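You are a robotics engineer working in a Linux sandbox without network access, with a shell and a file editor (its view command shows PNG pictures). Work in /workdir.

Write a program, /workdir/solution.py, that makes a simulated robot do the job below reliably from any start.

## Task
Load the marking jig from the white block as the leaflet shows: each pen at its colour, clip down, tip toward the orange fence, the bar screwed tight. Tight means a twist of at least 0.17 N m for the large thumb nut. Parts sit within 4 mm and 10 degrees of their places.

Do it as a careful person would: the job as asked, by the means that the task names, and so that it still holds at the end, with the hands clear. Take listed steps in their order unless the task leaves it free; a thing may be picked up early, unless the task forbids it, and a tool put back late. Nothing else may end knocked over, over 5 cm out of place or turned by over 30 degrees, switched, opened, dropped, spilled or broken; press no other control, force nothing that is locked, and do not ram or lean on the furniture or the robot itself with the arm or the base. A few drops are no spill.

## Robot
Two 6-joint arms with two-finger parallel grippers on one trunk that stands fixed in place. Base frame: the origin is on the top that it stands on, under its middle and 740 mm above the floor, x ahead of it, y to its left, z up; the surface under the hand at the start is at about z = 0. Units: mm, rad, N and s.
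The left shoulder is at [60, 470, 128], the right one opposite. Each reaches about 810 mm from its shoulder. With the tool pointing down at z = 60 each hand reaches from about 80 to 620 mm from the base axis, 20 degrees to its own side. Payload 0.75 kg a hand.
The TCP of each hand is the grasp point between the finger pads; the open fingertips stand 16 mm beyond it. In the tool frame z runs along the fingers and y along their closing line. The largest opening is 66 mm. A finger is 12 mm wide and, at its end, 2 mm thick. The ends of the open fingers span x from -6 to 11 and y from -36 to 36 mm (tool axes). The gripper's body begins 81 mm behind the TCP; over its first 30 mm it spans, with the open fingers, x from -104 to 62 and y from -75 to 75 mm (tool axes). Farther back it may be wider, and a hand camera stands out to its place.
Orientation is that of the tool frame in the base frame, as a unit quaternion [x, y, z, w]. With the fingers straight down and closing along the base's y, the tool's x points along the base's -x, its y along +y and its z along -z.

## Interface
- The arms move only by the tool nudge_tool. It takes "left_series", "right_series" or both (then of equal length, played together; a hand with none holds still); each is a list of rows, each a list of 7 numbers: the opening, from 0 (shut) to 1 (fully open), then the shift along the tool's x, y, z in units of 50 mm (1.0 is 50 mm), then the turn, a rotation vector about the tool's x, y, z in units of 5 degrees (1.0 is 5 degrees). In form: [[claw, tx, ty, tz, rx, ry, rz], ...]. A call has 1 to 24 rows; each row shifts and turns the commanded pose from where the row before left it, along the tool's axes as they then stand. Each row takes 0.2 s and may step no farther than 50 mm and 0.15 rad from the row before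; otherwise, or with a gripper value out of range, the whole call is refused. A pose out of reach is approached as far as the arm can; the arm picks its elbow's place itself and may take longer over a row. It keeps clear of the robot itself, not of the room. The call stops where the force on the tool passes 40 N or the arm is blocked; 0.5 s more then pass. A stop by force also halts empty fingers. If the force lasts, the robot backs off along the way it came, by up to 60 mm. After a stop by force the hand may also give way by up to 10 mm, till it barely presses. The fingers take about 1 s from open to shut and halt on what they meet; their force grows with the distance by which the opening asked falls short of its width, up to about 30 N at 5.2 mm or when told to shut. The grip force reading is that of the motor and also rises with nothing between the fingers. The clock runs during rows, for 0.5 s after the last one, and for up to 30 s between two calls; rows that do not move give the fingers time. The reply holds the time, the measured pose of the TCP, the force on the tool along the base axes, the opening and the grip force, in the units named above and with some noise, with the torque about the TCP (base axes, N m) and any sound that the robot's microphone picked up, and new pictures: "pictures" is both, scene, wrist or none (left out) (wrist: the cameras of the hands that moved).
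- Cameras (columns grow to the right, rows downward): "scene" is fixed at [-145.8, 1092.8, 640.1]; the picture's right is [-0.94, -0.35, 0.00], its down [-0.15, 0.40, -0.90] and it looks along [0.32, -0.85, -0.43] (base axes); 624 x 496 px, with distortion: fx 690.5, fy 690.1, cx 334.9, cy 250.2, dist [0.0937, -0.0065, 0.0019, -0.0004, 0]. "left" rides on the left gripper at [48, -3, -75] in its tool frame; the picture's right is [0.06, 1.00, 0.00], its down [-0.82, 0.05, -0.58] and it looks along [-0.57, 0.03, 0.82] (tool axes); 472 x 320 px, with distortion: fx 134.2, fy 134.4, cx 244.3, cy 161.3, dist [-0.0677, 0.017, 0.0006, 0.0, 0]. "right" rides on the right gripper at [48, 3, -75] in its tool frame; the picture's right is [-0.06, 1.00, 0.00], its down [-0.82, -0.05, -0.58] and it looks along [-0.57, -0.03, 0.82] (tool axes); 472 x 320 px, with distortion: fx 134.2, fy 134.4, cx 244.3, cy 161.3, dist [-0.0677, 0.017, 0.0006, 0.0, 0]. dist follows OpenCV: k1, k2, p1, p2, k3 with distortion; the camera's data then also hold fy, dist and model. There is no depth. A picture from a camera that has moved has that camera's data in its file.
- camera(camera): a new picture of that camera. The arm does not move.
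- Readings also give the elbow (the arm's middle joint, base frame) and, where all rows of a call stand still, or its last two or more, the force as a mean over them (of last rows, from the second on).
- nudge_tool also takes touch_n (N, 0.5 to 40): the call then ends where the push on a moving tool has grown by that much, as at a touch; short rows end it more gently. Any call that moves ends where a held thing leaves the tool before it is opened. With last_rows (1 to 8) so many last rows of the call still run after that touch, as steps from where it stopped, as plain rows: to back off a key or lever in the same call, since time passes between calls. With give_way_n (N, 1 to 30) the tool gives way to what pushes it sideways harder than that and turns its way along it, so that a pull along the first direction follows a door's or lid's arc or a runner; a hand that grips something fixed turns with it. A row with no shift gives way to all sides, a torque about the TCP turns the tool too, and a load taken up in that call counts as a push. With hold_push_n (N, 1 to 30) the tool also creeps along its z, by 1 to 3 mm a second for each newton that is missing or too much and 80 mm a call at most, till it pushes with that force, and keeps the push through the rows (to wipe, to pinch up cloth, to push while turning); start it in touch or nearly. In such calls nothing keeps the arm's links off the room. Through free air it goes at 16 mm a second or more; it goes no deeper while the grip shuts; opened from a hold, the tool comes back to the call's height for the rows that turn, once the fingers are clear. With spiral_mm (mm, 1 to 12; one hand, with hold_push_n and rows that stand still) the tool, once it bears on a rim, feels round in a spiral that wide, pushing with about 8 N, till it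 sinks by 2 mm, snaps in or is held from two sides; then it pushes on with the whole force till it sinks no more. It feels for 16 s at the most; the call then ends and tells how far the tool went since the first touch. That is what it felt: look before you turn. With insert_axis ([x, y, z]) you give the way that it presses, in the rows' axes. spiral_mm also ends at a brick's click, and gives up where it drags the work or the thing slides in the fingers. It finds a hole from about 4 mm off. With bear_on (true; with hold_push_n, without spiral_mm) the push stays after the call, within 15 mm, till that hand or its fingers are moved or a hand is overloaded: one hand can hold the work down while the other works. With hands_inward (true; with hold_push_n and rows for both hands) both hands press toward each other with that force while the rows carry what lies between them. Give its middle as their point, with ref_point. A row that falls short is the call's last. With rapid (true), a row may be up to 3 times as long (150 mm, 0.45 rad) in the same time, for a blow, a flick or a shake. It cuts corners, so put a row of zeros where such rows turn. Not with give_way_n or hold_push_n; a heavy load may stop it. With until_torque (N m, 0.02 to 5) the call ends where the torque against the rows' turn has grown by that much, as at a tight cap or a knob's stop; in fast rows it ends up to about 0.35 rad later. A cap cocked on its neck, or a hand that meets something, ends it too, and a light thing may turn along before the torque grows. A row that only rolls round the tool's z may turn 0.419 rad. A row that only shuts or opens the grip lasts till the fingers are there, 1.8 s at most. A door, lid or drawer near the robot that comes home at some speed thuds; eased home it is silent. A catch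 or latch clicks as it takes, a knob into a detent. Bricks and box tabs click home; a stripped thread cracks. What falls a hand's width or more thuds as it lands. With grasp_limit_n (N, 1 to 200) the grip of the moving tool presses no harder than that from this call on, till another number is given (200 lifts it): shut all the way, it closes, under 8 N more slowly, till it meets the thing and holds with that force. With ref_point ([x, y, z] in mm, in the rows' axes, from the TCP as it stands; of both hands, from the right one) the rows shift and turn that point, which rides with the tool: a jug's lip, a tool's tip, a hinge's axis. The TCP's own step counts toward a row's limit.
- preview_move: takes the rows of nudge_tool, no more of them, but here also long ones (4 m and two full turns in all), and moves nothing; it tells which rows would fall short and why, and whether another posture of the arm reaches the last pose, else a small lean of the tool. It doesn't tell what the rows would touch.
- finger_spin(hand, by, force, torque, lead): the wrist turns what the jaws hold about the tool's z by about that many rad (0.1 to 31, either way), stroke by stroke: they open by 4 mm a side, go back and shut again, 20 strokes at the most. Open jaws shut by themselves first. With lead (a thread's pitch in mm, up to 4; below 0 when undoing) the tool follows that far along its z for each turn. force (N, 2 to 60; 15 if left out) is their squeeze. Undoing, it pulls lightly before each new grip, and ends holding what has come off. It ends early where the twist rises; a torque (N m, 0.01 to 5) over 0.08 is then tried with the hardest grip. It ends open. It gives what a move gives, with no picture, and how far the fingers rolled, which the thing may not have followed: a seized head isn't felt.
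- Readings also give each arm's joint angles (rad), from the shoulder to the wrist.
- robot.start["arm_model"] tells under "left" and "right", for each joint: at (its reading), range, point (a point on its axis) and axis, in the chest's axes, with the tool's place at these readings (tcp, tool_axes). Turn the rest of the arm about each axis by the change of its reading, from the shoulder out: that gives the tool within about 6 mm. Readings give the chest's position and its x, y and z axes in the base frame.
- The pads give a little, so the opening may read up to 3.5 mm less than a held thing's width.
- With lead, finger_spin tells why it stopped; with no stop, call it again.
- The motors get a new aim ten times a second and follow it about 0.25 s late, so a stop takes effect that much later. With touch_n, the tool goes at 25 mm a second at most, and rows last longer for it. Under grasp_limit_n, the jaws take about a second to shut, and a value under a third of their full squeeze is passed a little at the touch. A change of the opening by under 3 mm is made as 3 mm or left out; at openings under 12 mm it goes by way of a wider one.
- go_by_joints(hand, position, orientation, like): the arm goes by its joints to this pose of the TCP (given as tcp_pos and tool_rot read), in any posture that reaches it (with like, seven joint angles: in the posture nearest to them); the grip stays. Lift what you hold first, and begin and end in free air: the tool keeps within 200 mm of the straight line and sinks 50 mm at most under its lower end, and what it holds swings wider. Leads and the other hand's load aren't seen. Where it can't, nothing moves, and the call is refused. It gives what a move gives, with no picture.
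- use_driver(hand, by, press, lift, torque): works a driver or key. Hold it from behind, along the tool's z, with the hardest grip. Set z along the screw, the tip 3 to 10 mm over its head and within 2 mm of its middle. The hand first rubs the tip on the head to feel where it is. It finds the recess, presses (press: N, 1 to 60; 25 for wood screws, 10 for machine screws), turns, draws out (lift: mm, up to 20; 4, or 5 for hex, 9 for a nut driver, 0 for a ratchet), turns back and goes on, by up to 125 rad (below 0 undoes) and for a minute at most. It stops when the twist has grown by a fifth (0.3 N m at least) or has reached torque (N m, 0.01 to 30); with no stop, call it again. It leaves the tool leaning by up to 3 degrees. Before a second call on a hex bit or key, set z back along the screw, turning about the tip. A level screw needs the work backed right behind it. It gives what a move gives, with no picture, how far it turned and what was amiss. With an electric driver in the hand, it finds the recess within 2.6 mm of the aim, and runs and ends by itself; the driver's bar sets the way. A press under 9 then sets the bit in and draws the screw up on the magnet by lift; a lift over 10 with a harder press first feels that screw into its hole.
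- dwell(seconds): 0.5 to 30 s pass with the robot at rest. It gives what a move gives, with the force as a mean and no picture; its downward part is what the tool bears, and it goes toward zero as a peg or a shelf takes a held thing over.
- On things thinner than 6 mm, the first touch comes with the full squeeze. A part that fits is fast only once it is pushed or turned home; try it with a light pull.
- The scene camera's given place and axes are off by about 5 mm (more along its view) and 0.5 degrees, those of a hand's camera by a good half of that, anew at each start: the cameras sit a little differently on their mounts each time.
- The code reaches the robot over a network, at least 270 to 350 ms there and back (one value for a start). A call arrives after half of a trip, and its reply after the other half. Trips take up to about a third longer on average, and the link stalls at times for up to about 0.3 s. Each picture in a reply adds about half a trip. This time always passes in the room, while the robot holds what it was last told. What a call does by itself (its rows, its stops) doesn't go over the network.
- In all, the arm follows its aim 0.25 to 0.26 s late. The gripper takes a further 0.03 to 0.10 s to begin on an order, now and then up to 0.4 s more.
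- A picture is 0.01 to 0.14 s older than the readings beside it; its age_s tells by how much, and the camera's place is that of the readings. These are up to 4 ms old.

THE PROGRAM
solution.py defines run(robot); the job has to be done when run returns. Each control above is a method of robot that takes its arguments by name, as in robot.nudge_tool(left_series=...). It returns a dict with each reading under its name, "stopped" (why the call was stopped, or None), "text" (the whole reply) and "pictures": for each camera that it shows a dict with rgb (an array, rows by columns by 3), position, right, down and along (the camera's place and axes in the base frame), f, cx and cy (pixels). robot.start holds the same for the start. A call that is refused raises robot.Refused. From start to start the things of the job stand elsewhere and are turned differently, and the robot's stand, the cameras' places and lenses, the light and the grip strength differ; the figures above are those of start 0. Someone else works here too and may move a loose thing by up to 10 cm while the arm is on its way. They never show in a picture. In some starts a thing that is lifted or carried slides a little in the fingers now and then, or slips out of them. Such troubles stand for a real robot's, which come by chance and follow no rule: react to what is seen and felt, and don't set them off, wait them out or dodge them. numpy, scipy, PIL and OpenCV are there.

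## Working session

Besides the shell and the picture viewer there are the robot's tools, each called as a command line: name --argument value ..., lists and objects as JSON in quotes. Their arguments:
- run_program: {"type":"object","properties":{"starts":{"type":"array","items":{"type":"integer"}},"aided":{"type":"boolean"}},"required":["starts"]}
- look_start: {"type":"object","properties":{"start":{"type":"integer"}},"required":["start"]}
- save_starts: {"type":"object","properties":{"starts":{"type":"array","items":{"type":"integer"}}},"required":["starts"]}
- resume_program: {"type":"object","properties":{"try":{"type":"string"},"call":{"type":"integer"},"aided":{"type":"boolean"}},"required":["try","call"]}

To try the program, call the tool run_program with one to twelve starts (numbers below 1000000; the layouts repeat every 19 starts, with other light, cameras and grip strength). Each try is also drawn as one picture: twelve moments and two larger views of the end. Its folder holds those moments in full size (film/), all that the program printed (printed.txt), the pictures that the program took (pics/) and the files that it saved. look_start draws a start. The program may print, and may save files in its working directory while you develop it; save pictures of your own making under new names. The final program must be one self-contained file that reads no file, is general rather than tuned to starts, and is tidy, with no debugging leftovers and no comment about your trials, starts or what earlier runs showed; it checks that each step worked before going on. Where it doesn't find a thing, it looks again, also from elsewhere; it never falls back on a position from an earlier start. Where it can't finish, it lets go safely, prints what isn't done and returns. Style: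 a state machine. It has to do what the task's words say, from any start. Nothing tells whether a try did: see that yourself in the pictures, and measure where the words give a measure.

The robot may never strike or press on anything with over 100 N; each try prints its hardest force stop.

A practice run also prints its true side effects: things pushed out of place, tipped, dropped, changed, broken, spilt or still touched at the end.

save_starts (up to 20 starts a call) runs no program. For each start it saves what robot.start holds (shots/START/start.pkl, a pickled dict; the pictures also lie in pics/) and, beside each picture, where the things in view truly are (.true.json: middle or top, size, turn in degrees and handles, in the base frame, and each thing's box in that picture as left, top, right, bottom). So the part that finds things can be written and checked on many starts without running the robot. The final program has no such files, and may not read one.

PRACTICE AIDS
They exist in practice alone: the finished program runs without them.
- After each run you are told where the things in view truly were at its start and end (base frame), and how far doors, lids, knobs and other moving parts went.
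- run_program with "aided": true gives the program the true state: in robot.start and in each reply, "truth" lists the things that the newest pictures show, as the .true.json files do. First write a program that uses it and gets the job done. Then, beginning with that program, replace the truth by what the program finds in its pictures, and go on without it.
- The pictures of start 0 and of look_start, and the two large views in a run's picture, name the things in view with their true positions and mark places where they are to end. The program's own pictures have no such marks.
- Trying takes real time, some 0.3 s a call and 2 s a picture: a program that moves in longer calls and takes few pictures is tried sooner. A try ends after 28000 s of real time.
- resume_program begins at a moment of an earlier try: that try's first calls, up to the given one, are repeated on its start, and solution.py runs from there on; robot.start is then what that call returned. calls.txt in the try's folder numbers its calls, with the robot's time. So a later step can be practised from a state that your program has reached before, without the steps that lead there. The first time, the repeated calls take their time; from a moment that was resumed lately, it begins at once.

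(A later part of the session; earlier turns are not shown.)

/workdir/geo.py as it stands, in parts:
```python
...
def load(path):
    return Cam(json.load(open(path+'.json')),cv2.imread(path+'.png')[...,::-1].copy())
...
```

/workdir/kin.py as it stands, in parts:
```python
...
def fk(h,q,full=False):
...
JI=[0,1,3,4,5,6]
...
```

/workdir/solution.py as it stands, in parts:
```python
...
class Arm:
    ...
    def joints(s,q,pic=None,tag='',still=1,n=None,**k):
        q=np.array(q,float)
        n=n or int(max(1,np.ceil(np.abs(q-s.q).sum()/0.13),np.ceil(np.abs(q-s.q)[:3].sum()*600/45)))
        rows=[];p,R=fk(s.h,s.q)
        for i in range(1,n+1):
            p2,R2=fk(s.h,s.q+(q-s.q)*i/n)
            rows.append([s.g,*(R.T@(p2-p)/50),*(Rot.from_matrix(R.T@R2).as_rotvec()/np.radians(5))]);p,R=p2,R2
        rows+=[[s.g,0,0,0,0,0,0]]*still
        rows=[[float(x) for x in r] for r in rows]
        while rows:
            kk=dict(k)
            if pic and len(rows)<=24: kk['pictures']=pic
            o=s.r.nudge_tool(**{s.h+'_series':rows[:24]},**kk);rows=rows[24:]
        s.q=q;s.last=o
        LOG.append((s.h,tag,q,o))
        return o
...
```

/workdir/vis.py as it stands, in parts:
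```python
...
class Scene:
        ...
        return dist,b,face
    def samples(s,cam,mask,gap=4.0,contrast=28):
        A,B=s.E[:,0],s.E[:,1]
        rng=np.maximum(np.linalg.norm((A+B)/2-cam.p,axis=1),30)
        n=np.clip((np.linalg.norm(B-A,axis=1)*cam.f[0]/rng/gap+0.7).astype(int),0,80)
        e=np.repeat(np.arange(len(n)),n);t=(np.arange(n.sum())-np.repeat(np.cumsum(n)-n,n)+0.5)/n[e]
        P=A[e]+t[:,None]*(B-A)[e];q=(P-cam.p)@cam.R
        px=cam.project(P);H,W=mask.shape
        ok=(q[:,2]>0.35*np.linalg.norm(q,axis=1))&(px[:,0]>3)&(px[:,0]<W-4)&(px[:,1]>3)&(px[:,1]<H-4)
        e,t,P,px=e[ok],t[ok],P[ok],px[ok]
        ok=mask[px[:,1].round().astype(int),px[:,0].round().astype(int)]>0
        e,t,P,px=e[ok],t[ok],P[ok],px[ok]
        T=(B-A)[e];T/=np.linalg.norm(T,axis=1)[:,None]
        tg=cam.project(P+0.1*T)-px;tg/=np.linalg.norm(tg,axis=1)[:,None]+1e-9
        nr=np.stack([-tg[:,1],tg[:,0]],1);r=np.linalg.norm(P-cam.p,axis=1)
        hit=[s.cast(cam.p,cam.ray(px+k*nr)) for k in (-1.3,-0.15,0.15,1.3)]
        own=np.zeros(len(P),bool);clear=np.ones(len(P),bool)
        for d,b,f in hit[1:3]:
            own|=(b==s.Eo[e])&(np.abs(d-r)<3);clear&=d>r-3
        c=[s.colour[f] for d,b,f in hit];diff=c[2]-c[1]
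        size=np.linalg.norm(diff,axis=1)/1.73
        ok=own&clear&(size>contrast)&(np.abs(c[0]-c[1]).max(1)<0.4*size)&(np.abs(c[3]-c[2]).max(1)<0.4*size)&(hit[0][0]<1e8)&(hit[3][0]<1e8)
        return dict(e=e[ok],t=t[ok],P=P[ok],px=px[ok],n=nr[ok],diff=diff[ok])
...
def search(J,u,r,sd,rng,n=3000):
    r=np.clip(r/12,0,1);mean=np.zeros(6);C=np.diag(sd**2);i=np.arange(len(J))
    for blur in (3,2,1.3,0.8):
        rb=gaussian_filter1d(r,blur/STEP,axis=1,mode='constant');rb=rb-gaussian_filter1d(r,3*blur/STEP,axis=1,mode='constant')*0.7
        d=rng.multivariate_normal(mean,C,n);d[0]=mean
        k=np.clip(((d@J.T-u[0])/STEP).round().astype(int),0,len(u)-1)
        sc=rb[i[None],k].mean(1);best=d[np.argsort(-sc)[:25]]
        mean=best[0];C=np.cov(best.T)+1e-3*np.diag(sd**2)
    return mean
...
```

View /workdir/tmp/a.png

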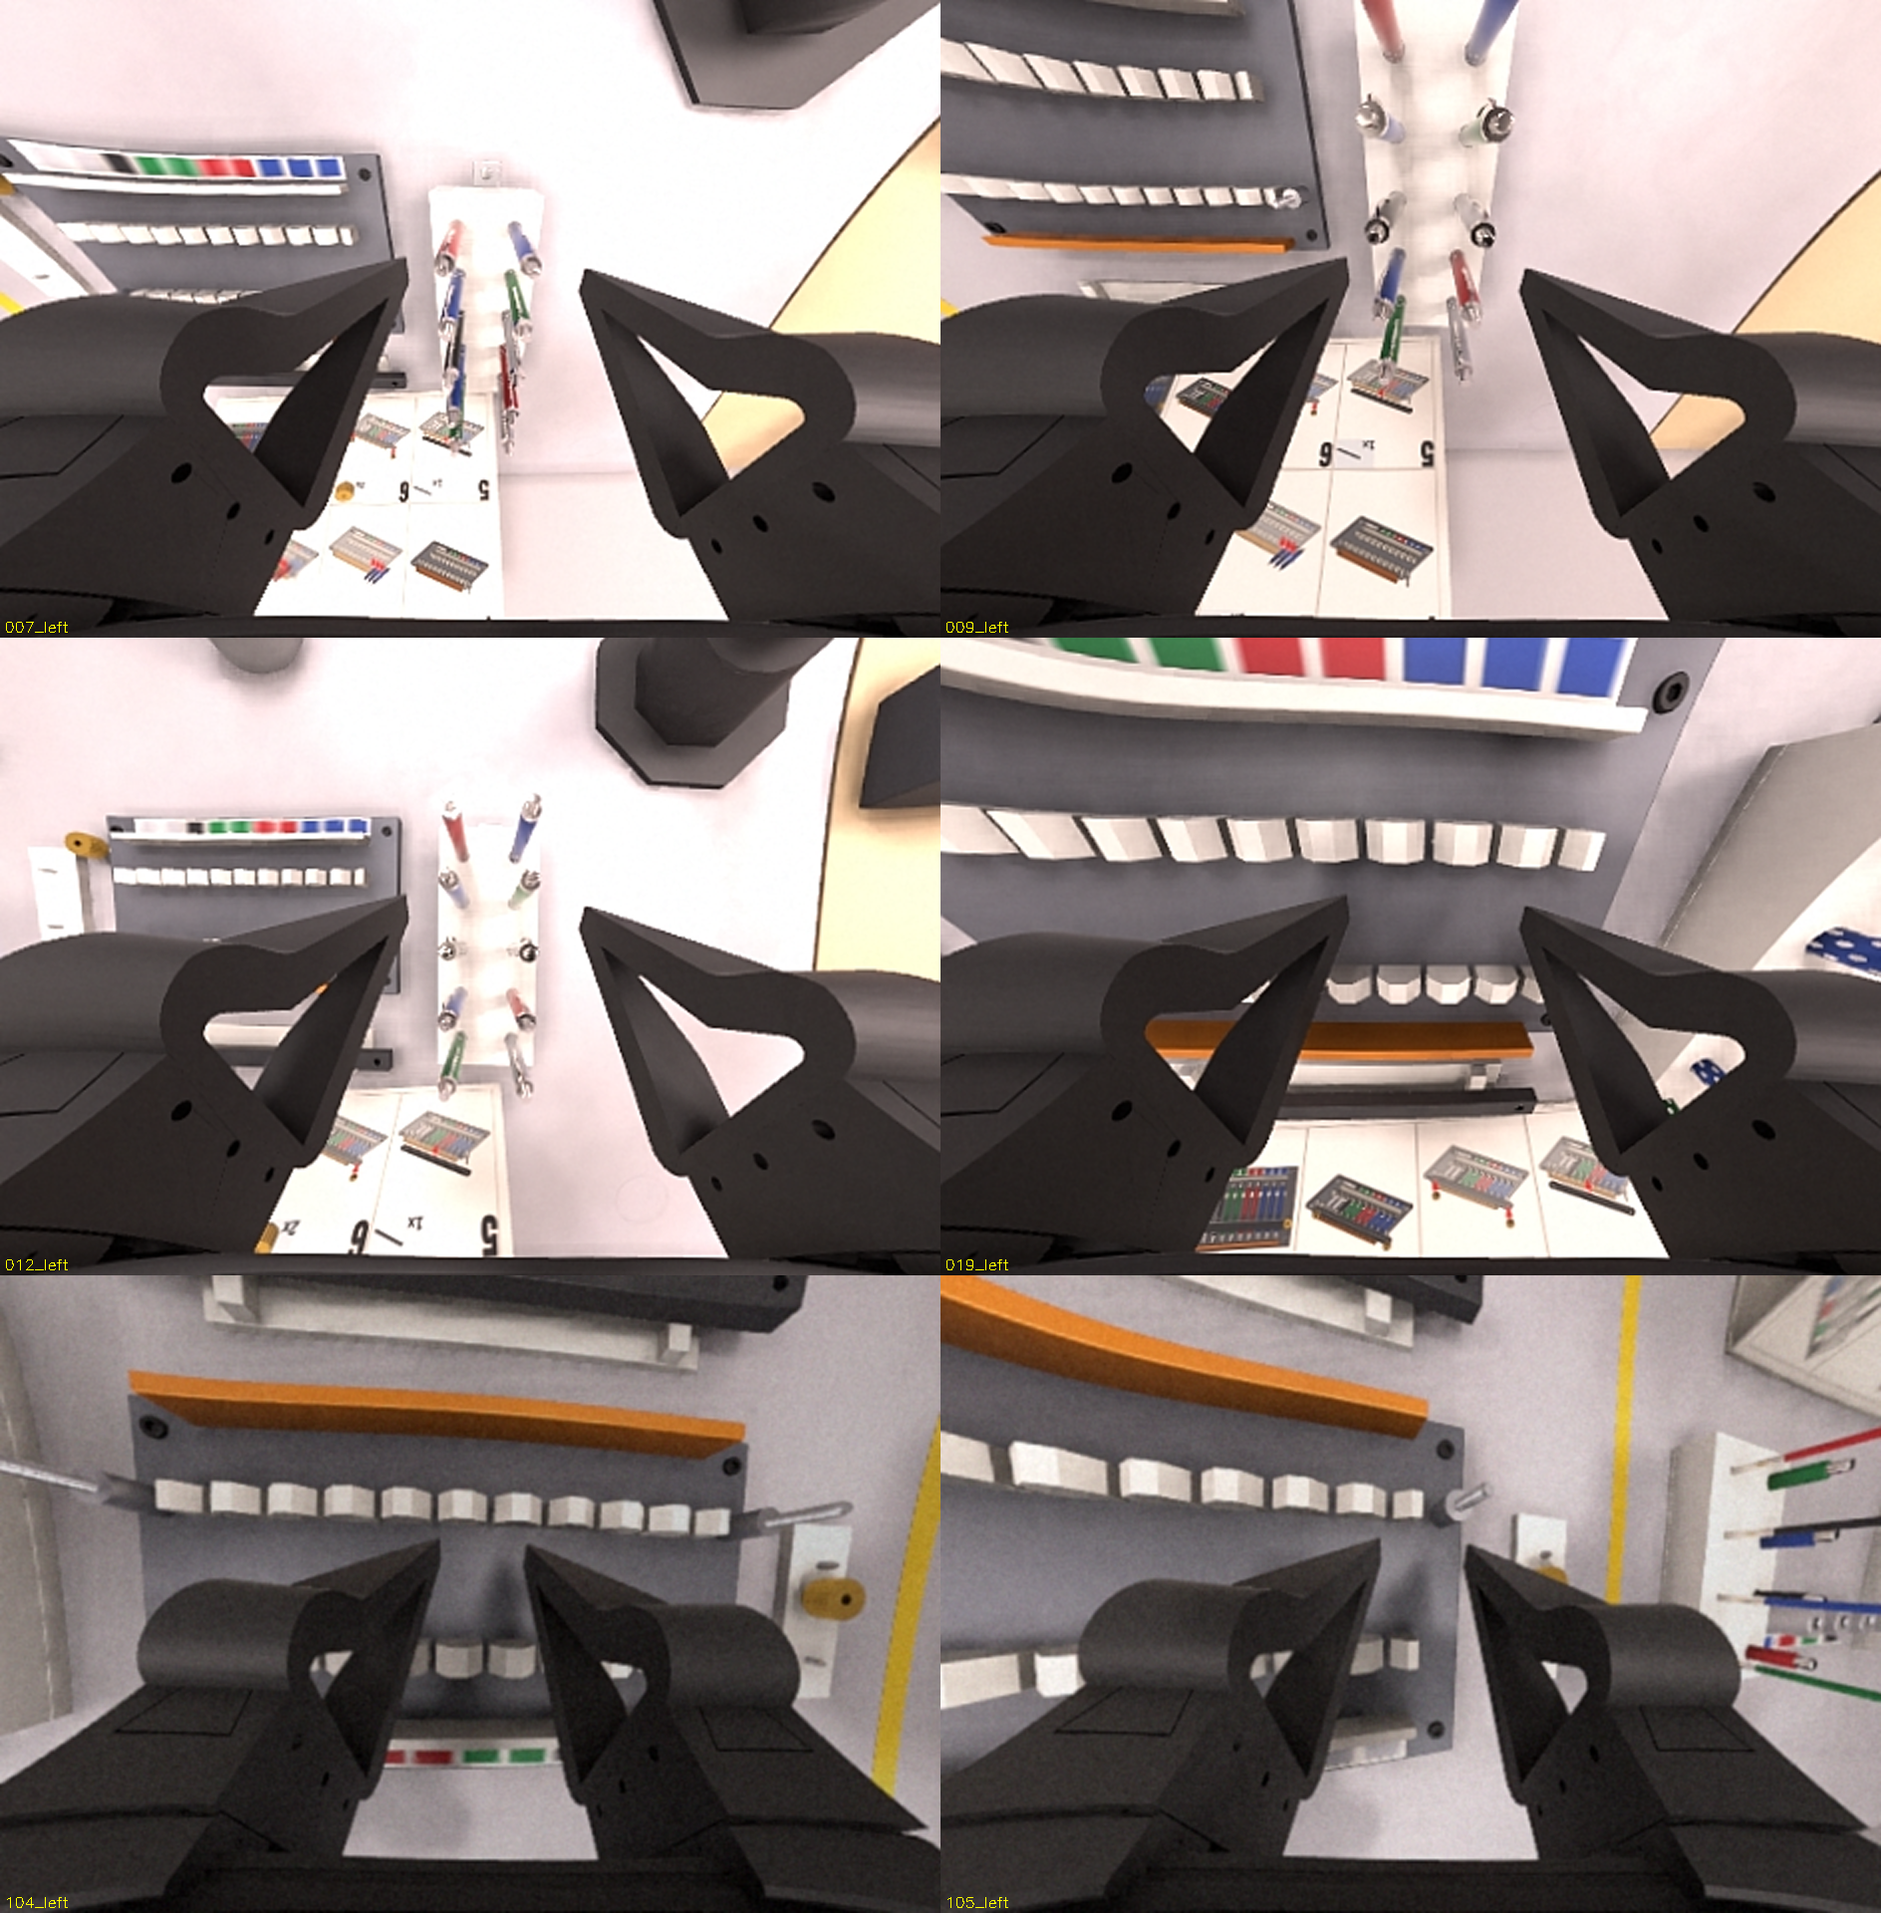

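```bash
cd /workdir; cat > tmp/s2.py <<'E'
import sys,pickle; sys.path.insert(0,'.')
from kin import *
np.set_printoptions(precision=1,suppress=True,linewidth=200)
L=pickle.load(open('runs/004_start3/log.pkl','rb'))
q0=None
for h,tag,q,o in L:
    if h!='left' or tag=='open': continue
    m=np.array(o['left_joint angles'])[JI]
    if tag=='step' and q0 is None: q0=q.copy()
    print(tag,round(o['t'],1),(q-(q0 if q0 is not None else 0))*1000,(q-m)*1000,np.array(o['left_tcp_pos'])-fk('left',q)[0],np.array(o['left_ft_force']))
print(L[-1][3]['text'])
E
python3 tmp/s2.py
```

```text
 7.0 [ 306.3 -200.4 1805.1  203.7 2116.3  360.3] [-7.7  7.6 13.1 -0.3  4.3 -6.7] [ 1.3 -2.   3.4] [ 0.8 -1.2  2.3]
 48.9 [ 995.5  289.2 1177.3    0.  1675.1  995.5] [-1.5  1.2 -4.7  2.  -6.9 -1.5] [-1.8  2.  -0.5] [-4.8  7.3 -2.3]
 53.2 [1242.5  507.3 1157.8 -509.6 1326.3  283.3] [  1.5  -0.7   0.8   1.4 -10.7  -4.7] [ 0.6  2.2 -0.2] [-2.7  6.2 -0.6]
 56.1 [1242.4  507.4 1157.6 -509.5 1326.3 -764. ] [-0.6 -5.6  3.6  7.5 -5.7 -5. ] [ 0.9  0.2 -0.7] [-0.2  1.3  0.3]
 59.0 [ 1242.4   507.6  1157.3  -509.5  1326.5 -1811.3] [-1.6 -5.4  3.3  3.5 -5.5 -3.3] [-0.4 -0.4 -1.7] [-1.4  0.9  1.6]
 61.1 [ 1242.4   570.3  1323.9  -551.2  1128.4 -1688.3] [-1.6  8.3  0.9  5.8 -4.6  4.7] [ 0.  -0.2  5.1] [-0.1 -1.7  3.6]
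step 62.8 [0. 0. 0. 0. 0. 0.] [ 0.4  3.3 -5.1 11.8 -0.6 -5.3] [1.2 1.1 1.9] [-0.9  4.1 -0.3]
step 64.0 [ 4.  4. -4.  4.  4.  4.] [ 2.4  6.3 -9.1  9.8  3.4 -3.3] [1.7 1.9 2. ] [-1.2  6.6 -0.8]
step 65.3 [ 8.  8. -8.  8.  8.  8.] [  3.4   4.3 -11.1   6.8   4.4   0.7] [ 1.9  3.1 -0.5] [-2.3 10.3 -0.4]
step 66.6 [ 12.  12. -12.  12.  12.  12.] [  1.4   5.3 -13.1  10.8   6.4   1.7] [ 1.8  2.6 -0.5] [-2.5  9.9 -1.1]
step 67.9 [ 16.  16. -16.  16.  16.  16.] [ 2.4  2.3 -7.1  7.8 -1.6  3.7] [ 2.   2.8 -0. ] [-1.9 10.6 -1. ]
step 69.2 [ 20.  20. -20.  20.  20.  20.] [ 2.4  1.3 -6.1 11.8 -1.6  2.7] [ 2.7  2.2 -0.1] [-2.7  9.1  0. ]
step 70.4 [ 24.  24. -24.  24.  24.  24.] [ 3.4 -1.7 -1.1  8.8 -7.6  2.7] [ 2.7  2.6 -0. ] [-0.4  3.7  1. ]
step 71.7 [ 28.  28. -28.  28.  28.  28.] [ 2.4  2.3 -3.1  7.8 -3.6 -0.3] [1.9 2.2 0.2] [-1.8  7.9 -1.2]
step 72.9 [ 24.  24. -24.  24.  24.  24.] [-1.6 -5.7  2.9  3.8 -9.6  1.7] [-0.3  1.3 -1.5] [-3.6  9.9 -1.1]
step 74.2 [ 20.  20. -20.  20.  20.  20.] [ -4.6  -9.7   6.9   8.8 -13.6  -2.3] [-0.4  0.7 -2. ] [-0.7  0.5  2. ]
step 75.5 [ 16.  16. -16.  16.  16.  16.] [ -2.6 -13.7   8.9   4.8 -13.6  -6.3] [-0.3  0.7 -3.7] [ 1.4 -4.8  1.1]
step 76.8 [ 12.  12. -12.  12.  12.  12.] [ -3.6 -17.7   1.9   7.8  -3.6  -3.3] [-0.5  0.4 -7.9] [ 1.8 -6.9  0.8]
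step 78.0 [ 8.  8. -8.  8.  8.  8.] [ -2.6 -21.7   5.9   3.8  -7.6  -2.3] [-0.7  0.6 -9. ] [ 0.6 -3.1  0.9]
step 79.3 [ 4.  4. -4.  4.  4.  4.] [ -2.6 -25.7   6.9   1.8  -4.6  -1.3] [ -0.9   0.1 -10.9] [ 2.  -7.8  0. ]
step 80.6 [0. 0. 0. 0. 0. 0.] [ -3.6 -29.7   8.9   5.8  -7.6  -2.3] [ -0.5  -0.  -11.7] [ 2.  -6.3 -1. ]
step 81.9 [-4. -4.  4. -4. -4. -4.] [ -3.6 -31.7  12.9   1.8 -11.6  -0.3] [ -0.9  -0.1 -13. ] [ 0.9 -5.4  0.2]
step 83.2 [-8. -8.  8. -8. -8. -8.] [ -4.6 -35.7   6.9   4.8  -4.6  -4.3] [ -1.4  -0.1 -16.3] [  2.4 -10.5  -1.2]
step 84.5 [-12. -12.  12. -12. -12. -12.] [ -1.6 -39.7   6.9   0.8  -5.6  -3.3] [ -1.2   1.1 -18.5] [  3.3 -10.1  -0.9]
step 85.8 [-16. -16.  16. -16. -16. -16.] [ -1.6 -41.7   9.9  -1.2  -9.6   2.7] [ -0.8   0.9 -19.6] [ 2.4 -8.4 -2.7]
step 87.0 [-20. -20.  20. -20. -20. -20.] [ -3.6 -45.7  13.9   3.8 -13.6  -1.3] [ -1.6   0.5 -19.6] [ 2.2 -8.1 -2. ]
step 88.4 [-24. -24.  24. -24. -24. -24.] [ -0.6 -39.7   4.9  -0.2  -5.6   1.7] [ -0.7   0.8 -19. ] [ 2.5 -8.3 -1.8]
step 89.7 [-28. -28.  28. -28. -28. -28.] [ -3.6 -41.7   8.9   2.8  -7.6  -2.3] [ -0.9   0.6 -19.3] [ 2.5 -8.6 -2.2]
step 91.0 [-32. -32.  32. -32. -32. -32.] [ -3.6 -38.7   4.9   6.8  -4.6  -4.3] [ -1.4   0.5 -18.9] [  3.  -11.2  -0.2]
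step 92.3 [-36. -36.  36. -36. -36. -36.] [ -2.6 -39.7   8.9   2.8  -8.6   0.7] [ -0.7   0.8 -18.1] [  3.3 -10.2  -1.2]
step 93.6 [-40. -40.  40. -40. -40. -40.] [ -3.6 -37.7   3.9   5.8  -3.6  -0.3] [ -0.4   0.9 -19.1] [  3.9 -10.3  -1. ]
step 94.8 [-44. -44.  44. -44. -44. -44.] [ -3.6 -40.7   5.9   1.8  -7.6  -2.3] [ -1.3   0.5 -18.6] [  3.  -10.4  -1.1]
step 96.2 [-48. -48.  48. -48. -48. -48.] [ -2.6 -40.7   9.9  -2.2 -11.6   0.7] [ -1.    0.9 -18.2] [ 3.  -7.6 -1.1]
step 97.5 [-52. -52.  52. -52. -52. -52.] [ -1.6 -41.7   8.9   0.8  -8.6   1.7] [ -0.6   0.5 -18.7] [ 2.5 -8.1 -1.9]
step 98.7 [-56. -56.  56. -56. -56. -56.] [ -1.6 -38.7   7.9   2.8  -5.6   1.7] [ -0.7   0.3 -18. ] [  3.1 -10.3  -0.3]
step 100.0 [-60. -60.  60. -60. -60. -60.] [ -2.6 -42.7  11.9  -1.2  -7.6   0.7] [ -0.7   0.1 -19. ] [ 2.5 -9.7 -1.7]
step 101.3 [-64. -64.  64. -64. -64. -64.] [ -2.6 -41.7   9.9   1.8  -4.6   0.7] [ -1.1  -0.6 -18.4] [  3.5 -10.2   0. ]
step 102.6 [-60. -60.  60. -60. -60. -60.] [  1.4 -35.7   4.9   5.8  -0.6   4.7] [  1.2   0.8 -16.7] [ 1.2 -2.9 -2.2]
step 103.9 [-56. -56.  56. -56. -56. -56.] [  0.4 -31.7   0.9  10.8   1.4  -5.3] [  1.3   1.1 -15.2] [ 0.9 -2.2 -3.1]
step 105.2 [-52. -52.  52. -52. -52. -52.] [  2.4 -27.7  -3.1   7.8   1.4  -1.3] [  1.6   2.2 -14.1] [-1.3  2.2 -2.5]
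step 106.5 [-48. -48.  48. -48. -48. -48.] [  2.4 -21.7  -6.1   6.8   4.4   2.7] [  1.6   2.7 -13. ] [-0.5  3.5 -3. ]
step 107.7 [-44. -44.  44. -44. -44. -44.] [  1.4 -17.7 -10.1  10.8   8.4   1.7] [  1.5   2.4 -11.4] [ 0.2  2.  -1.5]
step 109.0 [-40. -40.  40. -40. -40. -40.] [  0.4 -13.7  -5.1  11.8  -5.6   1.7] [ 0.9  3.1 -7.9] [-1.8  6.5 -1.8]
step 110.3 [-36. -36.  36. -36. -36. -36.] [ 4.4 -9.7 -7.1  8.8 -3.6  5.7] [ 2.1  3.8 -6.4] [-1.4  7.4 -1.2]
step 111.5 [-32. -32.  32. -32. -32. -32.] [ 1.4 -5.7 -8.1 12.8 -0.6 -2.3] [ 0.9  2.9 -4.6] [-2.7  7.8 -2.3]
step 112.8 [-28. -28.  28. -28. -28. -28.] [ 2.4 -1.7 -5.1  9.8 -2.6  1.7] [ 2.   2.6 -1.4] [-2.8  9.4  0.4]
step 114.1 [-24. -24.  24. -24. -24. -24.] [ 0.4  0.3 -5.1 13.8  0.4  1.7] [ 2.1  1.8 -0.7] [-3.8  8.7 -0.8]
step 115.4 [-20. -20.  20. -20. -20. -20.] [ 1.4 -2.7  0.9  8.8 -8.6  2.7] [ 1.9  2.1 -0.5] [-1.3  5.9 -0.7]
step 116.7 [-16. -16.  16. -16. -16. -16.] [ 1.4  1.3 -3.1 10.8 -4.6  1.7] [2.  1.9 0.8] [-1.3  5.   0. ]
step 118.0 [-12. -12.  12. -12. -12. -12.] [ 2.4  0.3 -5.1  9.8 -1.6  3.7] [ 1.7  2.2 -0.9] [-3.1  9.8 -0.7]
step 119.3 [-8. -8.  8. -8. -8. -8.] [ 1.4  2.3 -7.1 11.8  2.4 -4.3] [ 1.4  2.  -0.2] [-1.5  6.8 -0.1]
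step 120.6 [-4. -4.  4. -4. -4. -4.] [ 1.4  1.3 -9.1  8.8  2.4 -2.3] [ 1.4  2.2 -0.7] [-1.3  9.8 -0.8]
dwell 124.4 [-4. -4.  4. -4. -4. -4.] [ 1.4  1.3 -6.1  8.8  1.4 -2.3] [ 1.4  1.7 -0.5] [-2.4  6.9  0.2]
dwell 128.3 [-4. -4.  4. -4. -4. -4.] [-0.6 -0.7 -2.1  8.8  1.4 -2.3] [ 1.2  1.2 -0.5] [-0.7  5.4  0.8]
dwell 132.2 [-4. -4.  4. -4. -4. -4.] [-0.6 -1.7 -2.1  8.8 -0.6 -2.3] [ 0.9  0.7 -0.4] [-1.3  4.   0.4]
jump 133.9 [-52. -52.  52. -52. -52. -52.] [ -2.6 -42.7  10.9   4.8  -6.6  -6.3] [ -0.9  -0.7 -19.4] [  4.4 -10.9  -0.3]
jump 135.6 [-4. -4.  4. -4. -4. -4.] [ 1.4 -3.7  2.9  5.8 -5.6  4.7] [ 1.4  0.9 -0.6] [-3.7  9.5 -1.8]
jump 137.2 [-52. -52.  52. -52. -52. -52.] [ -4.6 -41.7  10.9   4.8 -13.6  -5.3] [ -1.9   0.  -18.2] [  3.5 -10.1  -1.4]
jump 138.9 [-4. -4.  4. -4. -4. -4.] [ 1.4  1.3 -9.1 12.8  2.4  2.7] [ 1.7  2.5 -1. ] [-2.7  9.8  0.1]
jump 140.9 [-84. -84.  84. -84. -84. -84.] [ -1.6 -38.7   5.9   2.8  -5.6  -5.3] [ -0.9   0.1 -18.1] [ 4.1 -9.8 -1.3]
jump 142.4 [-52. -52.  52. -52. -52. -52.] [ 2.4 -4.7 -2.1  4.8 -3.6 10.7] [ 1.9  2.4 -2.7] [-2.4  6.7 -0.6]
jump 143.9 [-28. -28.  28. -28. -28. -28.] [ 2.4  3.3 -8.1  7.8  1.4  3.7] [1.5 2.6 0.2] [-2.7  9.1 -0.4]
jump 145.1 [-16. -16.  16. -16. -16. -16.] [  1.4   3.3 -11.1  14.8   1.4   1.7] [ 2.3  3.3 -0.3] [-2.9  9.6 -0.9]
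jump 146.4 [-4. -4.  4. -4. -4. -4.] [  3.4   5.3 -13.1  10.8   2.4   2.7] [ 2.4  3.6 -0.4] [-2.6 10.4 -1.7]
 148.3 [ -4.   34.1  43.5 -25.3 -69.7  42.5] [ 3.4  6.4  2.4  6.5 -7.2  2.2] [2.6 0.9 4.8] [ 0.  -0.6  2.9]
 152.2 [  37.2  304.5 -472.4   52.5  -64.3   62.2] [  0.6  -1.3  -2.5   8.3 -10.9   2.8] [ 1.2  3.1 -1.7] [-2.9 14.3  0.7]
t: 152.2
left_tcp_pos: [321.2, -113.9, 58.3]
left_tool_rot: [0.958, 0.032, 0.259, 0.118]
left_ft_force: [-2.9, 14.3, 0.7]
left_torque: [-0.01, -0.07, -0.01]
left_gripper_width: 33.0
left_grasp_force: 0.0
left_joint angles: [1.283, 0.88, 0.0, 0.85, -0.503, 1.079, -1.625]
left_elbow: [136.2, 211.9, 273.0]
right_tcp_pos: [251.4, -299.4, 259.3]
right_tool_rot: [0.001, 0.966, -0.004, -0.257]
right_ft_force: [-0.4, -0.8, 0.2]
right_torque: [-0.02, -0.03, 0.0]
right_gripper_width: 33.0
right_grasp_force: 0.1
right_joint angles: [0.534, -0.072, 0.0, 1.639, 0.279, 2.021, 0.6]
right_elbow: [92.9, -451.2, 431.9]
left joints allow a turn about the tool's z of: [1.396, -4.538]
chest position: [-0.1, 0.0, 128.2]
chest axes: [[1.0, 0.0, 0.0], [0.0, 1.0, 0.0], [0.0, 0.0, 1.0]]
```

```bash
mkdir -p /workdir/src; cd /workdir; cat > src/a_geometry.py <<'E'
"""Loads the marking jig: ten pens from the white block, then the clamp bar, then the two nuts.

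All places are in the station frame, which is fixed to the jig: x runs from the colour strip to the
orange fence, y towards the white block, z up from the table. Each hand finds that frame with its
own camera by matching the edges of a solid model. Units are mm, rad, N and s.
"""
import copy

import cv2
import numpy as np
from scipy.ndimage import gaussian_filter1d
from scipy.spatial.transform import Rotation

X, Y, Z = np.eye(3)
DEG = np.pi / 180


class Trouble(Exception):
    """A step did not work out."""


# ----------------------------------------------------------------------------- geometry

def unit(v):
    v = np.asarray(v, float)
    return v / np.maximum(np.linalg.norm(v, axis=-1, keepdims=True), 1e-12)


def turn(vector):
    """Rotation matrix of a rotation vector."""
    return cv2.Rodrigues(np.asarray(vector, float))[0]


def heading(angle):
    return np.array([np.cos(angle), np.sin(angle), 0.0])


def wrap(angle, period=2 * np.pi):
    return (angle + period / 2) % period - period / 2


def spread(shift, angle):
    """Covariance of a pose from the deviations of its place (mm) and its turn (degrees)."""
    return np.diag(np.r_[np.ones(3) * shift, np.ones(3) * angle * DEG] ** 2)


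class Pose:
    """A frame: its origin p and its axes, the columns of R."""

    def __init__(self, p, R=np.eye(3)):
        self.p = np.array(p, float)
        self.R = np.array(R, float)

    @staticmethod
    def from_axes(p, x, z):
        """The frame with this z axis whose x axis lies nearest to x."""
        z = unit(z)
        y = unit(np.cross(z, x))
        return Pose(p, np.array([np.cross(y, z), y, z]).T)

    def __matmul__(self, other):
        return Pose(self.p + self.R @ other.p, self.R @ other.R)

    def inverse(self):
        return Pose(-self.R.T @ self.p, self.R.T)

    def outer(self, points):
        return np.asarray(points, float) @ self.R.T + self.p

    def inner(self, points):
        return (np.asarray(points, float) - self.p) @ self.R

    def moved(self, shift):
        return Pose(self.p + shift, self.R)

    def nudged(self, step):
        """Shifted by step[:3] and turned about its own origin by step[3:], in the outer axes."""
        return Pose(self.p + step[:3], turn(step[3:]) @ self.R)

    def minus(self, other):
        """The step that nudges the other pose onto this one."""
        return np.r_[self.p - other.p, Rotation.from_matrix(self.R @ other.R.T).as_rotvec()]


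class Camera:
    """One picture with its lens, its pose and a mask of the pixels that are not hidden."""

    def __init__(self, picture):
        u, _, v = np.linalg.svd(np.array([picture[k] for k in ("right", "down", "along")], float).T)
        self.pose = Pose(picture["position"], u @ v)
        self.focal = np.array([picture["f"], picture["fy"]], float)
        self.centre = np.array([picture["cx"], picture["cy"]], float)
        self.dist = np.array(picture["dist"], float)
        self.rgb = np.asarray(picture["rgb"], np.float32)
        self.mask = np.ones(self.rgb.shape[:2], np.float32)

    def at(self, pose):
        other = copy.copy(self)
        other.pose = pose
        return other

    def distort(self, xy):
        k1, k2, p1, p2, k3 = self.dist
        x, y = xy[..., 0], xy[..., 1]
        r2 = x * x + y * y
        gain = 1 + r2 * (k1 + r2 * (k2 + r2 * k3))
        return np.stack([x * gain + 2 * p1 * x * y + p2 * (r2 + 2 * x * x),
                         y * gain + p1 * (r2 + 2 * y * y) + 2 * p2 * x * y], -1)

    def project(self, points):
        local = self.pose.inner(points)
        depth = np.maximum(local[..., 2:], np.linalg.norm(local[..., :2], axis=-1, keepdims=True) / 3 + 1e-6)
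        return self.distort(local[..., :2] / depth) * self.focal + self.centre

    def rays(self, pixels):
        seen = (np.asarray(pixels, float) - self.centre) / self.focal
        xy = seen.copy()
        for _ in range(25):
            xy += 0.6 * (seen - self.distort(xy))
        return unit(np.concatenate([xy, np.ones_like(xy[..., :1])], -1) @ self.pose.R.T)

    def on_level(self, pixels, z):
        rays = self.rays(pixels)
        return self.pose.p + rays * (z - self.pose.p[2]) / rays[..., 2:]

    def read(self, pixels):
        """Colours at these pixels, and for each 1 where it is in plain view, else 0."""
        pixels = np.asarray(pixels, np.float32)
        shape = pixels.shape[:-1]
        grid = np.clip(pixels, -9, 9999).reshape(-1, shape[-1], 2)
        colours = cv2.remap(self.rgb, grid, None, cv2.INTER_CUBIC, borderMode=cv2.BORDER_REPLICATE)
        return colours.reshape(shape + (3,)), cv2.remap(self.mask, grid, None, cv2.INTER_NEAREST).reshape(shape)

    def hide(self, outline, margin=4):
        """Masks the inside of a closed outline in space."""
        outline = np.asarray(outline, float)
        share = np.linspace(0, 1, 8, endpoint=False)[:, None]
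        points = outline[:, None] + share * (np.roll(outline, -1, 0) - outline)[:, None]
        polygon = [self.project(points.reshape(-1, 3)).round().astype(np.int32)]
        self.mask = self.mask.copy()
        cv2.fillPoly(self.mask, polygon, 0)
        cv2.polylines(self.mask, polygon, True, 0, 2 * margin)


# ----------------------------------------------------------------------------- solid models

PAINT = dict(table=(205, 198, 203), plate=(112, 108, 120), white=(250, 243, 238), orange=(225, 120, 45),
             blue=(50, 80, 180), red=(205, 45, 55), green=(45, 140, 70), black=(50, 47, 50),
             grey=(200, 195, 205), steel=(150, 145, 152), brass=(190, 135, 50), bar=(70, 66, 70))


class Prism:
    """A convex polygon swept along a vector. Its edges are "all", "top" (the far face's) or "none"."""

    def __init__(self, base, sweep, paint, edges="all"):
        near = np.array(base, float)
        far, following = near + sweep, np.roll(near, -1, 0)
        self.paint = np.array(PAINT[paint], float)
        self.corners = np.vstack([near, far])
        normals = unit(np.vstack([np.cross(following - near, sweep), [sweep, sweep]]))
        anchors = np.vstack([near, near[:1], far[:1]])
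        self.normals = normals * np.sign(((anchors - self.corners.mean(0)) * normals).sum(1))[:, None]
        self.offsets = (self.normals * anchors).sum(1)
        lines = np.concatenate([np.stack(ends, 1) for ends in
                                ((far, following + sweep), (near, following), (near, far))])
        self.edges = lines[:dict(all=len(lines), top=len(near), none=0)[edges]]

    def placed(self, pose):
        other = copy.copy(self)
        other.corners, other.edges = pose.outer(self.corners), pose.outer(self.edges)
        other.normals = self.normals @ pose.R.T
        other.offsets = self.offsets + other.normals @ pose.p
        return other


def box(xs, ys, zs, paint, edges="all"):
    base = [(xs[i], ys[j], zs[0]) for i, j in ((0, 0), (1, 0), (1, 1), (0, 1))]
    return Prism(base, Z * (zs[1] - zs[0]), paint, edges)


def post(x, y, radius, zs, paint, edges="all", sides=12):
    radius *= 2 / (1 + np.cos(np.pi / sides))
    base = [(x, y, zs[0]) + radius * heading(2 * np.pi * i / sides) for i in range(sides)]
    return Prism(base, Z * (zs[1] - zs[0]), paint, edges)


class Edges:
    """Points on edges as a camera should see them, with the change of colour across each."""

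    def __init__(self, camera, points, directions, contrast=None):
        self.camera, self.points, self.contrast = camera, points, contrast
        self.pixels = camera.project(points)
        self.along = unit(camera.project(points + 0.1 * unit(directions)) - self.pixels)
        self.across = self.along[:, ::-1] * (-1, 1)

    def subset(self, keep):
        other = copy.copy(self)
        for name in ("points", "pixels", "along", "across", "contrast"):
            setattr(other, name, getattr(self, name)[keep])
        return other

    def slopes(self, pivot):
        """How far each edge moves across itself as all points shift and turn about the pivot."""
        gradient = np.stack([((self.camera.project(self.points + 0.05 * axis) - self.pixels) * self.across).sum(1)
                             for axis in (X, Y, Z)], 1) / 0.05
        return np.c_[gradient, np.cross(self.points - pivot, gradient)]

    def responses(self, reach):
        """Offsets across the edges, half a pixel apart, and how well the picture steps there."""
        offsets = np.arange(-reach, reach + 0.1, 0.5)
        line = self.pixels[:, None] + offsets[:, None] * self.across[:, None]
        reads = [self.camera.read(line + k * self.along[:, None]) for k in (-1, 0, 1)]
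        steps = gaussian_filter1d(sum(r[0] for r in reads) / 3, 1.2, axis=1, order=1, mode="nearest") * 2
        return offsets, (steps * unit(self.contrast)[:, None]).sum(2) / np.sqrt(3) * reads[1][1]


class Solids:
    """Prisms that hide one another; only those of `subject` give edges."""

    def __init__(self, subject, others=()):
        prisms = list(subject) + list(others)
        counts = [len(p.normals) for p in prisms]
        self.normals = np.vstack([p.normals for p in prisms]).astype(np.float32)
        self.offsets = np.concatenate([p.offsets for p in prisms]).astype(np.float32)
        self.first = np.cumsum([0] + counts[:-1])
        self.owner = np.repeat(np.arange(len(prisms)), counts)
        shade = np.interp(self.normals[:, 2], [-1, 0, 0.7, 1], [0.4, 0.6, 0.88, 1])
        self.colours = np.array([p.paint for p in prisms])[self.owner] * shade[:, None]
        self.lines = np.concatenate([p.edges for p in subject])
        self.line_owner = np.repeat(np.arange(len(subject)), [len(p.edges) for p in subject])

    def cast(self, origin, rays):
        """For each ray the distance to the first prism, that prism and the face it meets."""
        slant = rays.astype(np.float32) @ self.normals.T
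        slant[np.abs(slant) < 1e-7] = 1e-7
        reach = (self.offsets - self.normals @ origin.astype(np.float32)) / slant
        entries = np.where(slant < 0, reach, -1e9)
        enter = np.maximum.reduceat(entries, self.first, 1)
        leave = np.minimum.reduceat(np.where(slant > 0, reach, 1e9), self.first, 1)
        enter = np.where((enter <= leave) & (enter > 0), enter, 1e9)
        prism = enter.argmin(1)
        return enter.min(1), prism, np.where(self.owner == prism[:, None], entries, -2e9).argmax(1)

    def clearance(self, points):
        """A lower bound of each point's distance from the prisms; below 0 inside one."""
        return np.maximum.reduceat(points @ self.normals.T - self.offsets, self.first, 1).min(1)

    def edges(self, camera, gap):
        """The visible edges that stand out, sampled about `gap` pixels apart."""
        eye = camera.pose.p
        starts, spans = self.lines[:, 0], self.lines[:, 1] - self.lines[:, 0]
        ranges = np.maximum(np.linalg.norm(starts + spans / 2 - eye, axis=1), 30)
        counts = np.minimum(np.linalg.norm(spans, axis=1) * camera.focal[0] / ranges / gap + 0.7, 80).astype(int)
        line = np.repeat(np.arange(len(counts)), counts)
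        share = (np.arange(len(line)) - np.repeat(np.cumsum(counts) - counts, counts) + 0.5) / counts[line]
        points = starts[line] + share[:, None] * spans[line]
        pixels = camera.project(points)
        keep = (camera.read(pixels)[1] > 0) & (np.abs(pixels / camera.mask.shape[::-1] - 0.5) < 0.488).all(1)
        line, points = line[keep], points[keep]
        edges = Edges(camera, points, spans[line])
        ranges = np.linalg.norm(points - eye, axis=1)
        hits = [self.cast(eye, camera.rays(edges.pixels + k * edges.across)) for k in (-1.3, -0.15, 0.15, 1.3)]
        own = [(prism == self.line_owner[line]) & (np.abs(far - ranges) < 3) for far, prism, _ in hits[1:3]]
        unhidden = np.minimum(hits[1][0], hits[2][0]) > ranges - 3
        colours = [self.colours[face] for _, _, face in hits]
        edges.contrast = colours[2] - colours[1]
        size = np.linalg.norm(edges.contrast, axis=1) / np.sqrt(3)
        even = np.maximum(np.abs(colours[0] - colours[1]), np.abs(colours[3] - colours[2])).max(1) < 0.4 * size
        return edges.subset((own[0] | own[1]) & unhidden & even & (size > 28)
                            & (np.maximum(hits[0][0], hits[3][0]) < 1e8))


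class Match:
    """Finds the rigid step that lays model edges on a picture's edges.

    `sample(step, gap)` gives the edges after a step and the pivot that they turn about. The result is
    `step` with its covariance `cov`, the number of edge points `count` and the share `good` that fit.
    """

    def __init__(self, sample, prior, reach=0):
        self.step, self.cov, self.count, self.good = np.zeros(6), prior, 0, 0.0
        self.prior = prior
        if reach:
            self.search(*sample(self.step, 7), reach)
        for width in (3, 1.5, 1):
            self.refine(*sample(self.step, 4), width)

    def search(self, edges, pivot, reach):
        """Random search over the prior, narrowing from blurred to sharp responses."""
        if len(edges.points) < 8:
            return
        slopes = edges.slopes(pivot)
        offsets, responses = edges.responses(reach)
        responses = np.clip(responses / 12, 0, 1)
        chance, cov = np.random.default_rng(0), self.prior
        for blur in (6, 4, 2.6, 1.6):
            ridges = (gaussian_filter1d(responses, blur, axis=1, mode="constant")
                      - 0.7 * gaussian_filter1d(responses, 3 * blur, axis=1, mode="constant"))
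            steps = np.vstack([self.step, self.step + chance.normal(size=(3000, 6)) @ np.linalg.cholesky(cov).T])
            columns = np.clip(((steps @ slopes.T + reach) * 2).round().astype(int), 0, len(offsets) - 1)
            best = steps[np.argsort(-ridges[np.arange(len(slopes)), columns].mean(1))[:25]]
            self.step, cov = best[0], np.cov(best.T) + 1e-3 * self.prior

    def refine(self, edges, pivot, width):
        """Robust least squares on the strongest response near each edge point."""
        self.count, self.good = len(edges.points), 0.0
        if self.count < 8:
            return
        slopes = edges.slopes(pivot)
        offsets, responses = edges.responses(7)
        inner = responses[:, 1:-1]
        peaks = np.sqrt(np.abs(inner)) * ((inner >= responses[:, :-2]) & (inner > responses[:, 2:]) & (inner > 3.5))
        rows, stiffness, step = np.arange(self.count), np.linalg.inv(self.prior), np.zeros(6)
        for _ in range(5):
            scores = peaks * np.exp(-0.5 * ((offsets[1:-1] - (slopes @ step)[:, None]) / width) ** 2)
            k = scores.argmax(1) + 1
            a, b, c = responses[rows, k - 1], responses[rows, k], responses[rows, k + 1]
            misses = offsets[k] + 0.25 * (a - c) / np.minimum(a - 2 * b + c, -1e-6) - slopes @ step
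            weights = 4 * (scores.max(1) > 0) * np.clip(b / 15, 0, 1) / (1 + (misses / (0.35 * width)) ** 2)
            self.cov = np.linalg.inv((slopes.T * weights) @ slopes + stiffness)
            step += self.cov @ ((slopes.T * weights) @ misses - stiffness @ (self.step + step))
        self.step = self.step + step
        self.edges, self.fits = edges, (np.abs(misses) < 0.7) & (weights > 0)
        self.good = self.fits.mean()


def locate_camera(camera, sample, prior, reach):
    """Corrects the camera's pose by the edges that `sample(camera, gap)` gives."""
    def view(step, gap):
        seen = camera.at(camera.pose.nudged(-step))
        return sample(seen, gap), seen.pose.p

    match = Match(view, prior, reach)
    return camera.at(camera.pose.nudged(-match.step)), match


def locate_thing(camera, shape, pose, others, prior, reach):
    """Corrects the pose of a thing of this shape that lies among other prisms."""
    def view(step, gap):
        place = pose.nudged(step)
        return Solids([p.placed(place) for p in shape], others).edges(camera, gap * 0.6), place.p

    match = Match(view, prior, reach)
    return pose.nudged(match.step), match
E
cat > src/b_station.py <<'E'


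# ----------------------------------------------------------------------------- the station

PLATE_TOP = 11.8
SLOT_Y = 117.0 - 26.0 * np.arange(10)
STRIP_X = 220.2
WALL_X, FENCE_X = 239.1, 384.3
STUDS = {"left": np.array([347.1, 147.0, 0]), "right": np.array([347.1, -147.0, 0])}
STUD_SHOULDER, STUD_TOP = 34.0, 58.0
BLOCK_TOP = 47.6
HOLES = [np.array([261.0 + 42 * column, y, 0]) for y in (231.0, 279.0) for column in range(5)]
PEN_RADIUS, PEN_HALF = 5.7, 70.0
PEN_STANDING_Z, PEN_LYING_Z = 76.0, 28.2


def fixtures():
    """The table, the jig and the block."""
    parts = [box((-300, 900), (-900, 560), (-5, 0), "table", "none"),
             box((209.7, 396.7), (-159.5, 159.5), (0, PLATE_TOP), "plate"),
             box((233.3, WALL_X), (-130.5, 130.5), (PLATE_TOP, 29.2), "white"),
             box((FENCE_X, 392.2), (-130.5, 130.5), (PLATE_TOP, 34), "orange"),
             box((211, 229.5), (-130.3, 130.3), (PLATE_TOP, PLATE_TOP + 0.2), "white", "top"),
             box((235.1, 455.2), (209.8, 300.1), (0, BLOCK_TOP), "white")]
    tooth = np.array([(-11, PLATE_TOP), (-11, 22.1), (-4.1, 29.1), (4.1, 29.1), (11, 22.1), (11, PLATE_TOP)])
    half_tooth = np.vstack([tooth[:3], [(0.9, 29.1), (0.9, PLATE_TOP)]])
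    outlines = [tooth + (y - 13, 0) for y in SLOT_Y[:-1]]
    outlines += [(half_tooth + (130, 0)) * (side, 1) for side in (1, -1)]
    for near, far in ((269.2, 283.2), (341.0, 353.1)):
        parts += [Prism([(near, y, z) for y, z in outline], X * (far - near), "white") for outline in outlines]
    for x, y, _ in STUDS.values():
        parts.append(post(x, y, 6.8, (PLATE_TOP, STUD_SHOULDER), "steel"))
        parts.append(post(x, y, 3, (STUD_SHOULDER, STUD_TOP), "steel", "none", 8))
        parts += [post(screw, np.sign(y) * 148, 4.9, (PLATE_TOP, 14), "black", sides=10) for screw in (225.2, 382.1)]
    return parts


def pen_shape(colour):
    """A pen about its middle, with z towards its tip and x towards its clip."""
    return [post(0, 0, PEN_RADIUS, (-58.7, 45), colour), post(0, 0, 4, (-PEN_HALF, -58.7), "steel", "none", 6),
            post(0, 0, 3, (45, PEN_HALF), "steel", "none", 6)]


def standing(hole, clip):
    """Pose of a pen that stands in this hole with its clip at this heading."""
    return Pose.from_axes(HOLES[hole] + Z * PEN_STANDING_Z, heading(clip), -Z)


def lying(slot):
    """Pose of a pen that lies in this slot as the leaflet shows."""
    return Pose.from_axes((FENCE_X - PEN_HALF - 2.3, SLOT_Y[slot], PEN_LYING_Z), -Z, X)


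def balanced(camera):
    """The camera's colours with the cast taken out, so that the table comes out at 1."""
    bright = camera.rgb[camera.mask > 0]
    bright = bright[bright.sum(1) >= np.percentile(bright.sum(1), 55)]
    return np.median(bright, 0)


def tints(colours):
    """How strongly each balanced colour is orange, blue, red or green, from 0 to 1."""
    r, g, b = np.moveaxis(colours / (colours.max(-1, keepdims=True) + 0.08), -1, 0)
    return {name: np.clip(value, 0, 1) for name, value in dict(
        orange=np.minimum((g - b - 0.08) * 8, (r - g - 0.2) * 8), blue=(b - np.maximum(r, g) - 0.15) * 6,
        red=np.minimum((r - g - 0.3) * 6, (b - g + 0.16) * 12), green=(g - np.maximum(r, b) - 0.12) * 6).items()}


def rough_station(camera):
    """Pose of the station as this camera has it, by the fence, the dark plate and the coloured strip."""
    cell, middle = 4.0, np.array([305.0, 0, 20])
    steps = np.arange(-110, 111) * cell
    grid = np.stack(np.meshgrid(steps, steps, [0.0], indexing="ij"), -1)[:, :, 0]
    patch = np.s_[68:153, 68:153]
    x, y, _ = np.moveaxis(grid[patch] + middle, -1, 0)
    wanted = [(abs(x - 388) < 8) & (abs(y) < 130), (abs(x - STRIP_X) < 10) & (abs(y) < 130),
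              (abs(x - 312) < 24) & (abs(y) < 155) | (abs(x - 254) < 10) & (abs(y) < 155)]
    wanted = [(w / w.sum()).astype(np.float32) for w in wanted]
    white, best = balanced(camera), (-1.0, None)
    for yaw in np.arange(-32, 33, 4) * DEG:
        frame = Pose(middle, turn(Z * yaw))
        colours, visible = camera.read(camera.project(frame.outer(grid)))
        tint = tints(colours / white)
        shade = (colours / white).mean(-1)
        found = [2 * tint["orange"], 1.5 * (tint["blue"] + tint["red"] + tint["green"]),
                 0.5 * ((shade < 0.75) & (shade > 0.15))]
        score = sum(cv2.matchTemplate((f * visible).astype(np.float32), w, cv2.TM_CCORR) for f, w in zip(found, wanted))
        i, j = np.unravel_index(score.argmax(), score.shape)
        if score[i, j] > best[0]:
            best = score[i, j], frame @ Pose(np.array([i - 68, j - 68, 0]) * cell - middle)
    return best


class Station:
    """What is known of the things at the station."""

    def __init__(self):
        self.fixtures = fixtures()
        self.strip = [None] * len(SLOT_Y)       # colour that each slot asks for
        self.stock = {}                         # hole -> colour of the pen in it
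        self.clips = {}                         # hole -> heading of that pen's clip
        self.loaded = set()                     # slots that hold a pen

    def prisms(self):
        parts = list(self.fixtures)
        for y, colour in zip(SLOT_Y, self.strip):
            if colour:
                parts.append(box((STRIP_X - 6.8, STRIP_X + 6.8), (y - 9.8, y + 9.8), (PLATE_TOP, PLATE_TOP + 0.3),
                                 colour, "top"))
        for hole, colour in self.stock.items():
            parts += [p.placed(standing(hole, 0)) for p in pen_shape(colour)]
        for slot in self.loaded:
            parts += [p.placed(lying(slot)) for p in pen_shape(self.strip[slot])]
        return parts

    def locate(self, camera, prior, reach):
        return locate_camera(camera, Solids(self.prisms()).edges, prior, reach)

    def find(self, camera):
        """Locates a camera that knows nothing of where the station stands."""
        _, frame = rough_station(camera)
        camera = camera.at(frame.inverse() @ camera.pose)
        orbit = np.eye(6)
        orbit[:3, 3:] = np.cross(np.eye(3), camera.pose.p - (305, 0, 20)).T
        for shift, angle in ((7, 3), (3, 1.5)):
            camera, match = self.locate(camera, orbit @ spread(shift, angle) @ orbit.T, 24)
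        return camera, match
E
cat > src/c_arm.py <<'E'


# ----------------------------------------------------------------------------- the arms

JOINT_POINTS = np.array([[0, 0, 0], [0, 0, 0], [59.55, 0, 300], [59.55, 0, 500], [59.55, 0, 600], [59.55, 0, 705]])
STRETCHED_TCP = np.array([59.55, 0, 799.8])
MOVING_JOINTS = [0, 1, 3, 4, 5, 6]
JOINT_LOW = np.array([-3.03, -1.79, 0.06, -3.03, -1.81, -3.03])
JOINT_HIGH = np.array([3.03, 1.2, 3.08, 3.03, 2.18, 3.03])
FULL_OPENING = 66.0
CAMERA_MOUNTS = {"left": Pose((47.58, -2.75, -74.49), turn((-0.4898, -0.4612, 1.4597))),
                 "right": Pose((47.62, 2.89, -75.85), turn((-0.469, -0.4977, 1.5746)))}
# One finger in the tool frame, y counted from its pad: sharp edges of its outline, and all that it hides.
FINGER_EDGES = [((9.91, 2.65, 11.54), (16.99, 20.87, -26.44), 14), ((1.07, -0.01, 15.98), (6.99, 0.16, 16.45), 3),
                ((-22.83, 6.05, -43.39), (-2.13, 0.27, 12.54), 20), ((25.36, 17.45, -43.83), (25.66, 22.73, -43.68), 4)]
FINGER_OUTLINE = np.array([(-0.9, 0, 15.8), (9, 0.2, 16.6), (18.4, 24.5, -34), (26, 25.4, -43.6), (26, 26, -50),
                           (22, 27, -57), (20, 28, -69), (0, 28, -85), (-25, 0, -85), (-25.3, 3, -58), (-25.3, 6.7, -50)])


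class Chain:
    """Kinematics of one arm in the base frame."""

    def __init__(self, side):
        self.sign = -1 if side == "left" else 1
        self.shoulder = np.array([60, -470 * self.sign, 128.0])
        self.axes = np.array([Z * self.sign, Y, Y, Z * self.sign, Y, Z * self.sign])

    def links(self, q):
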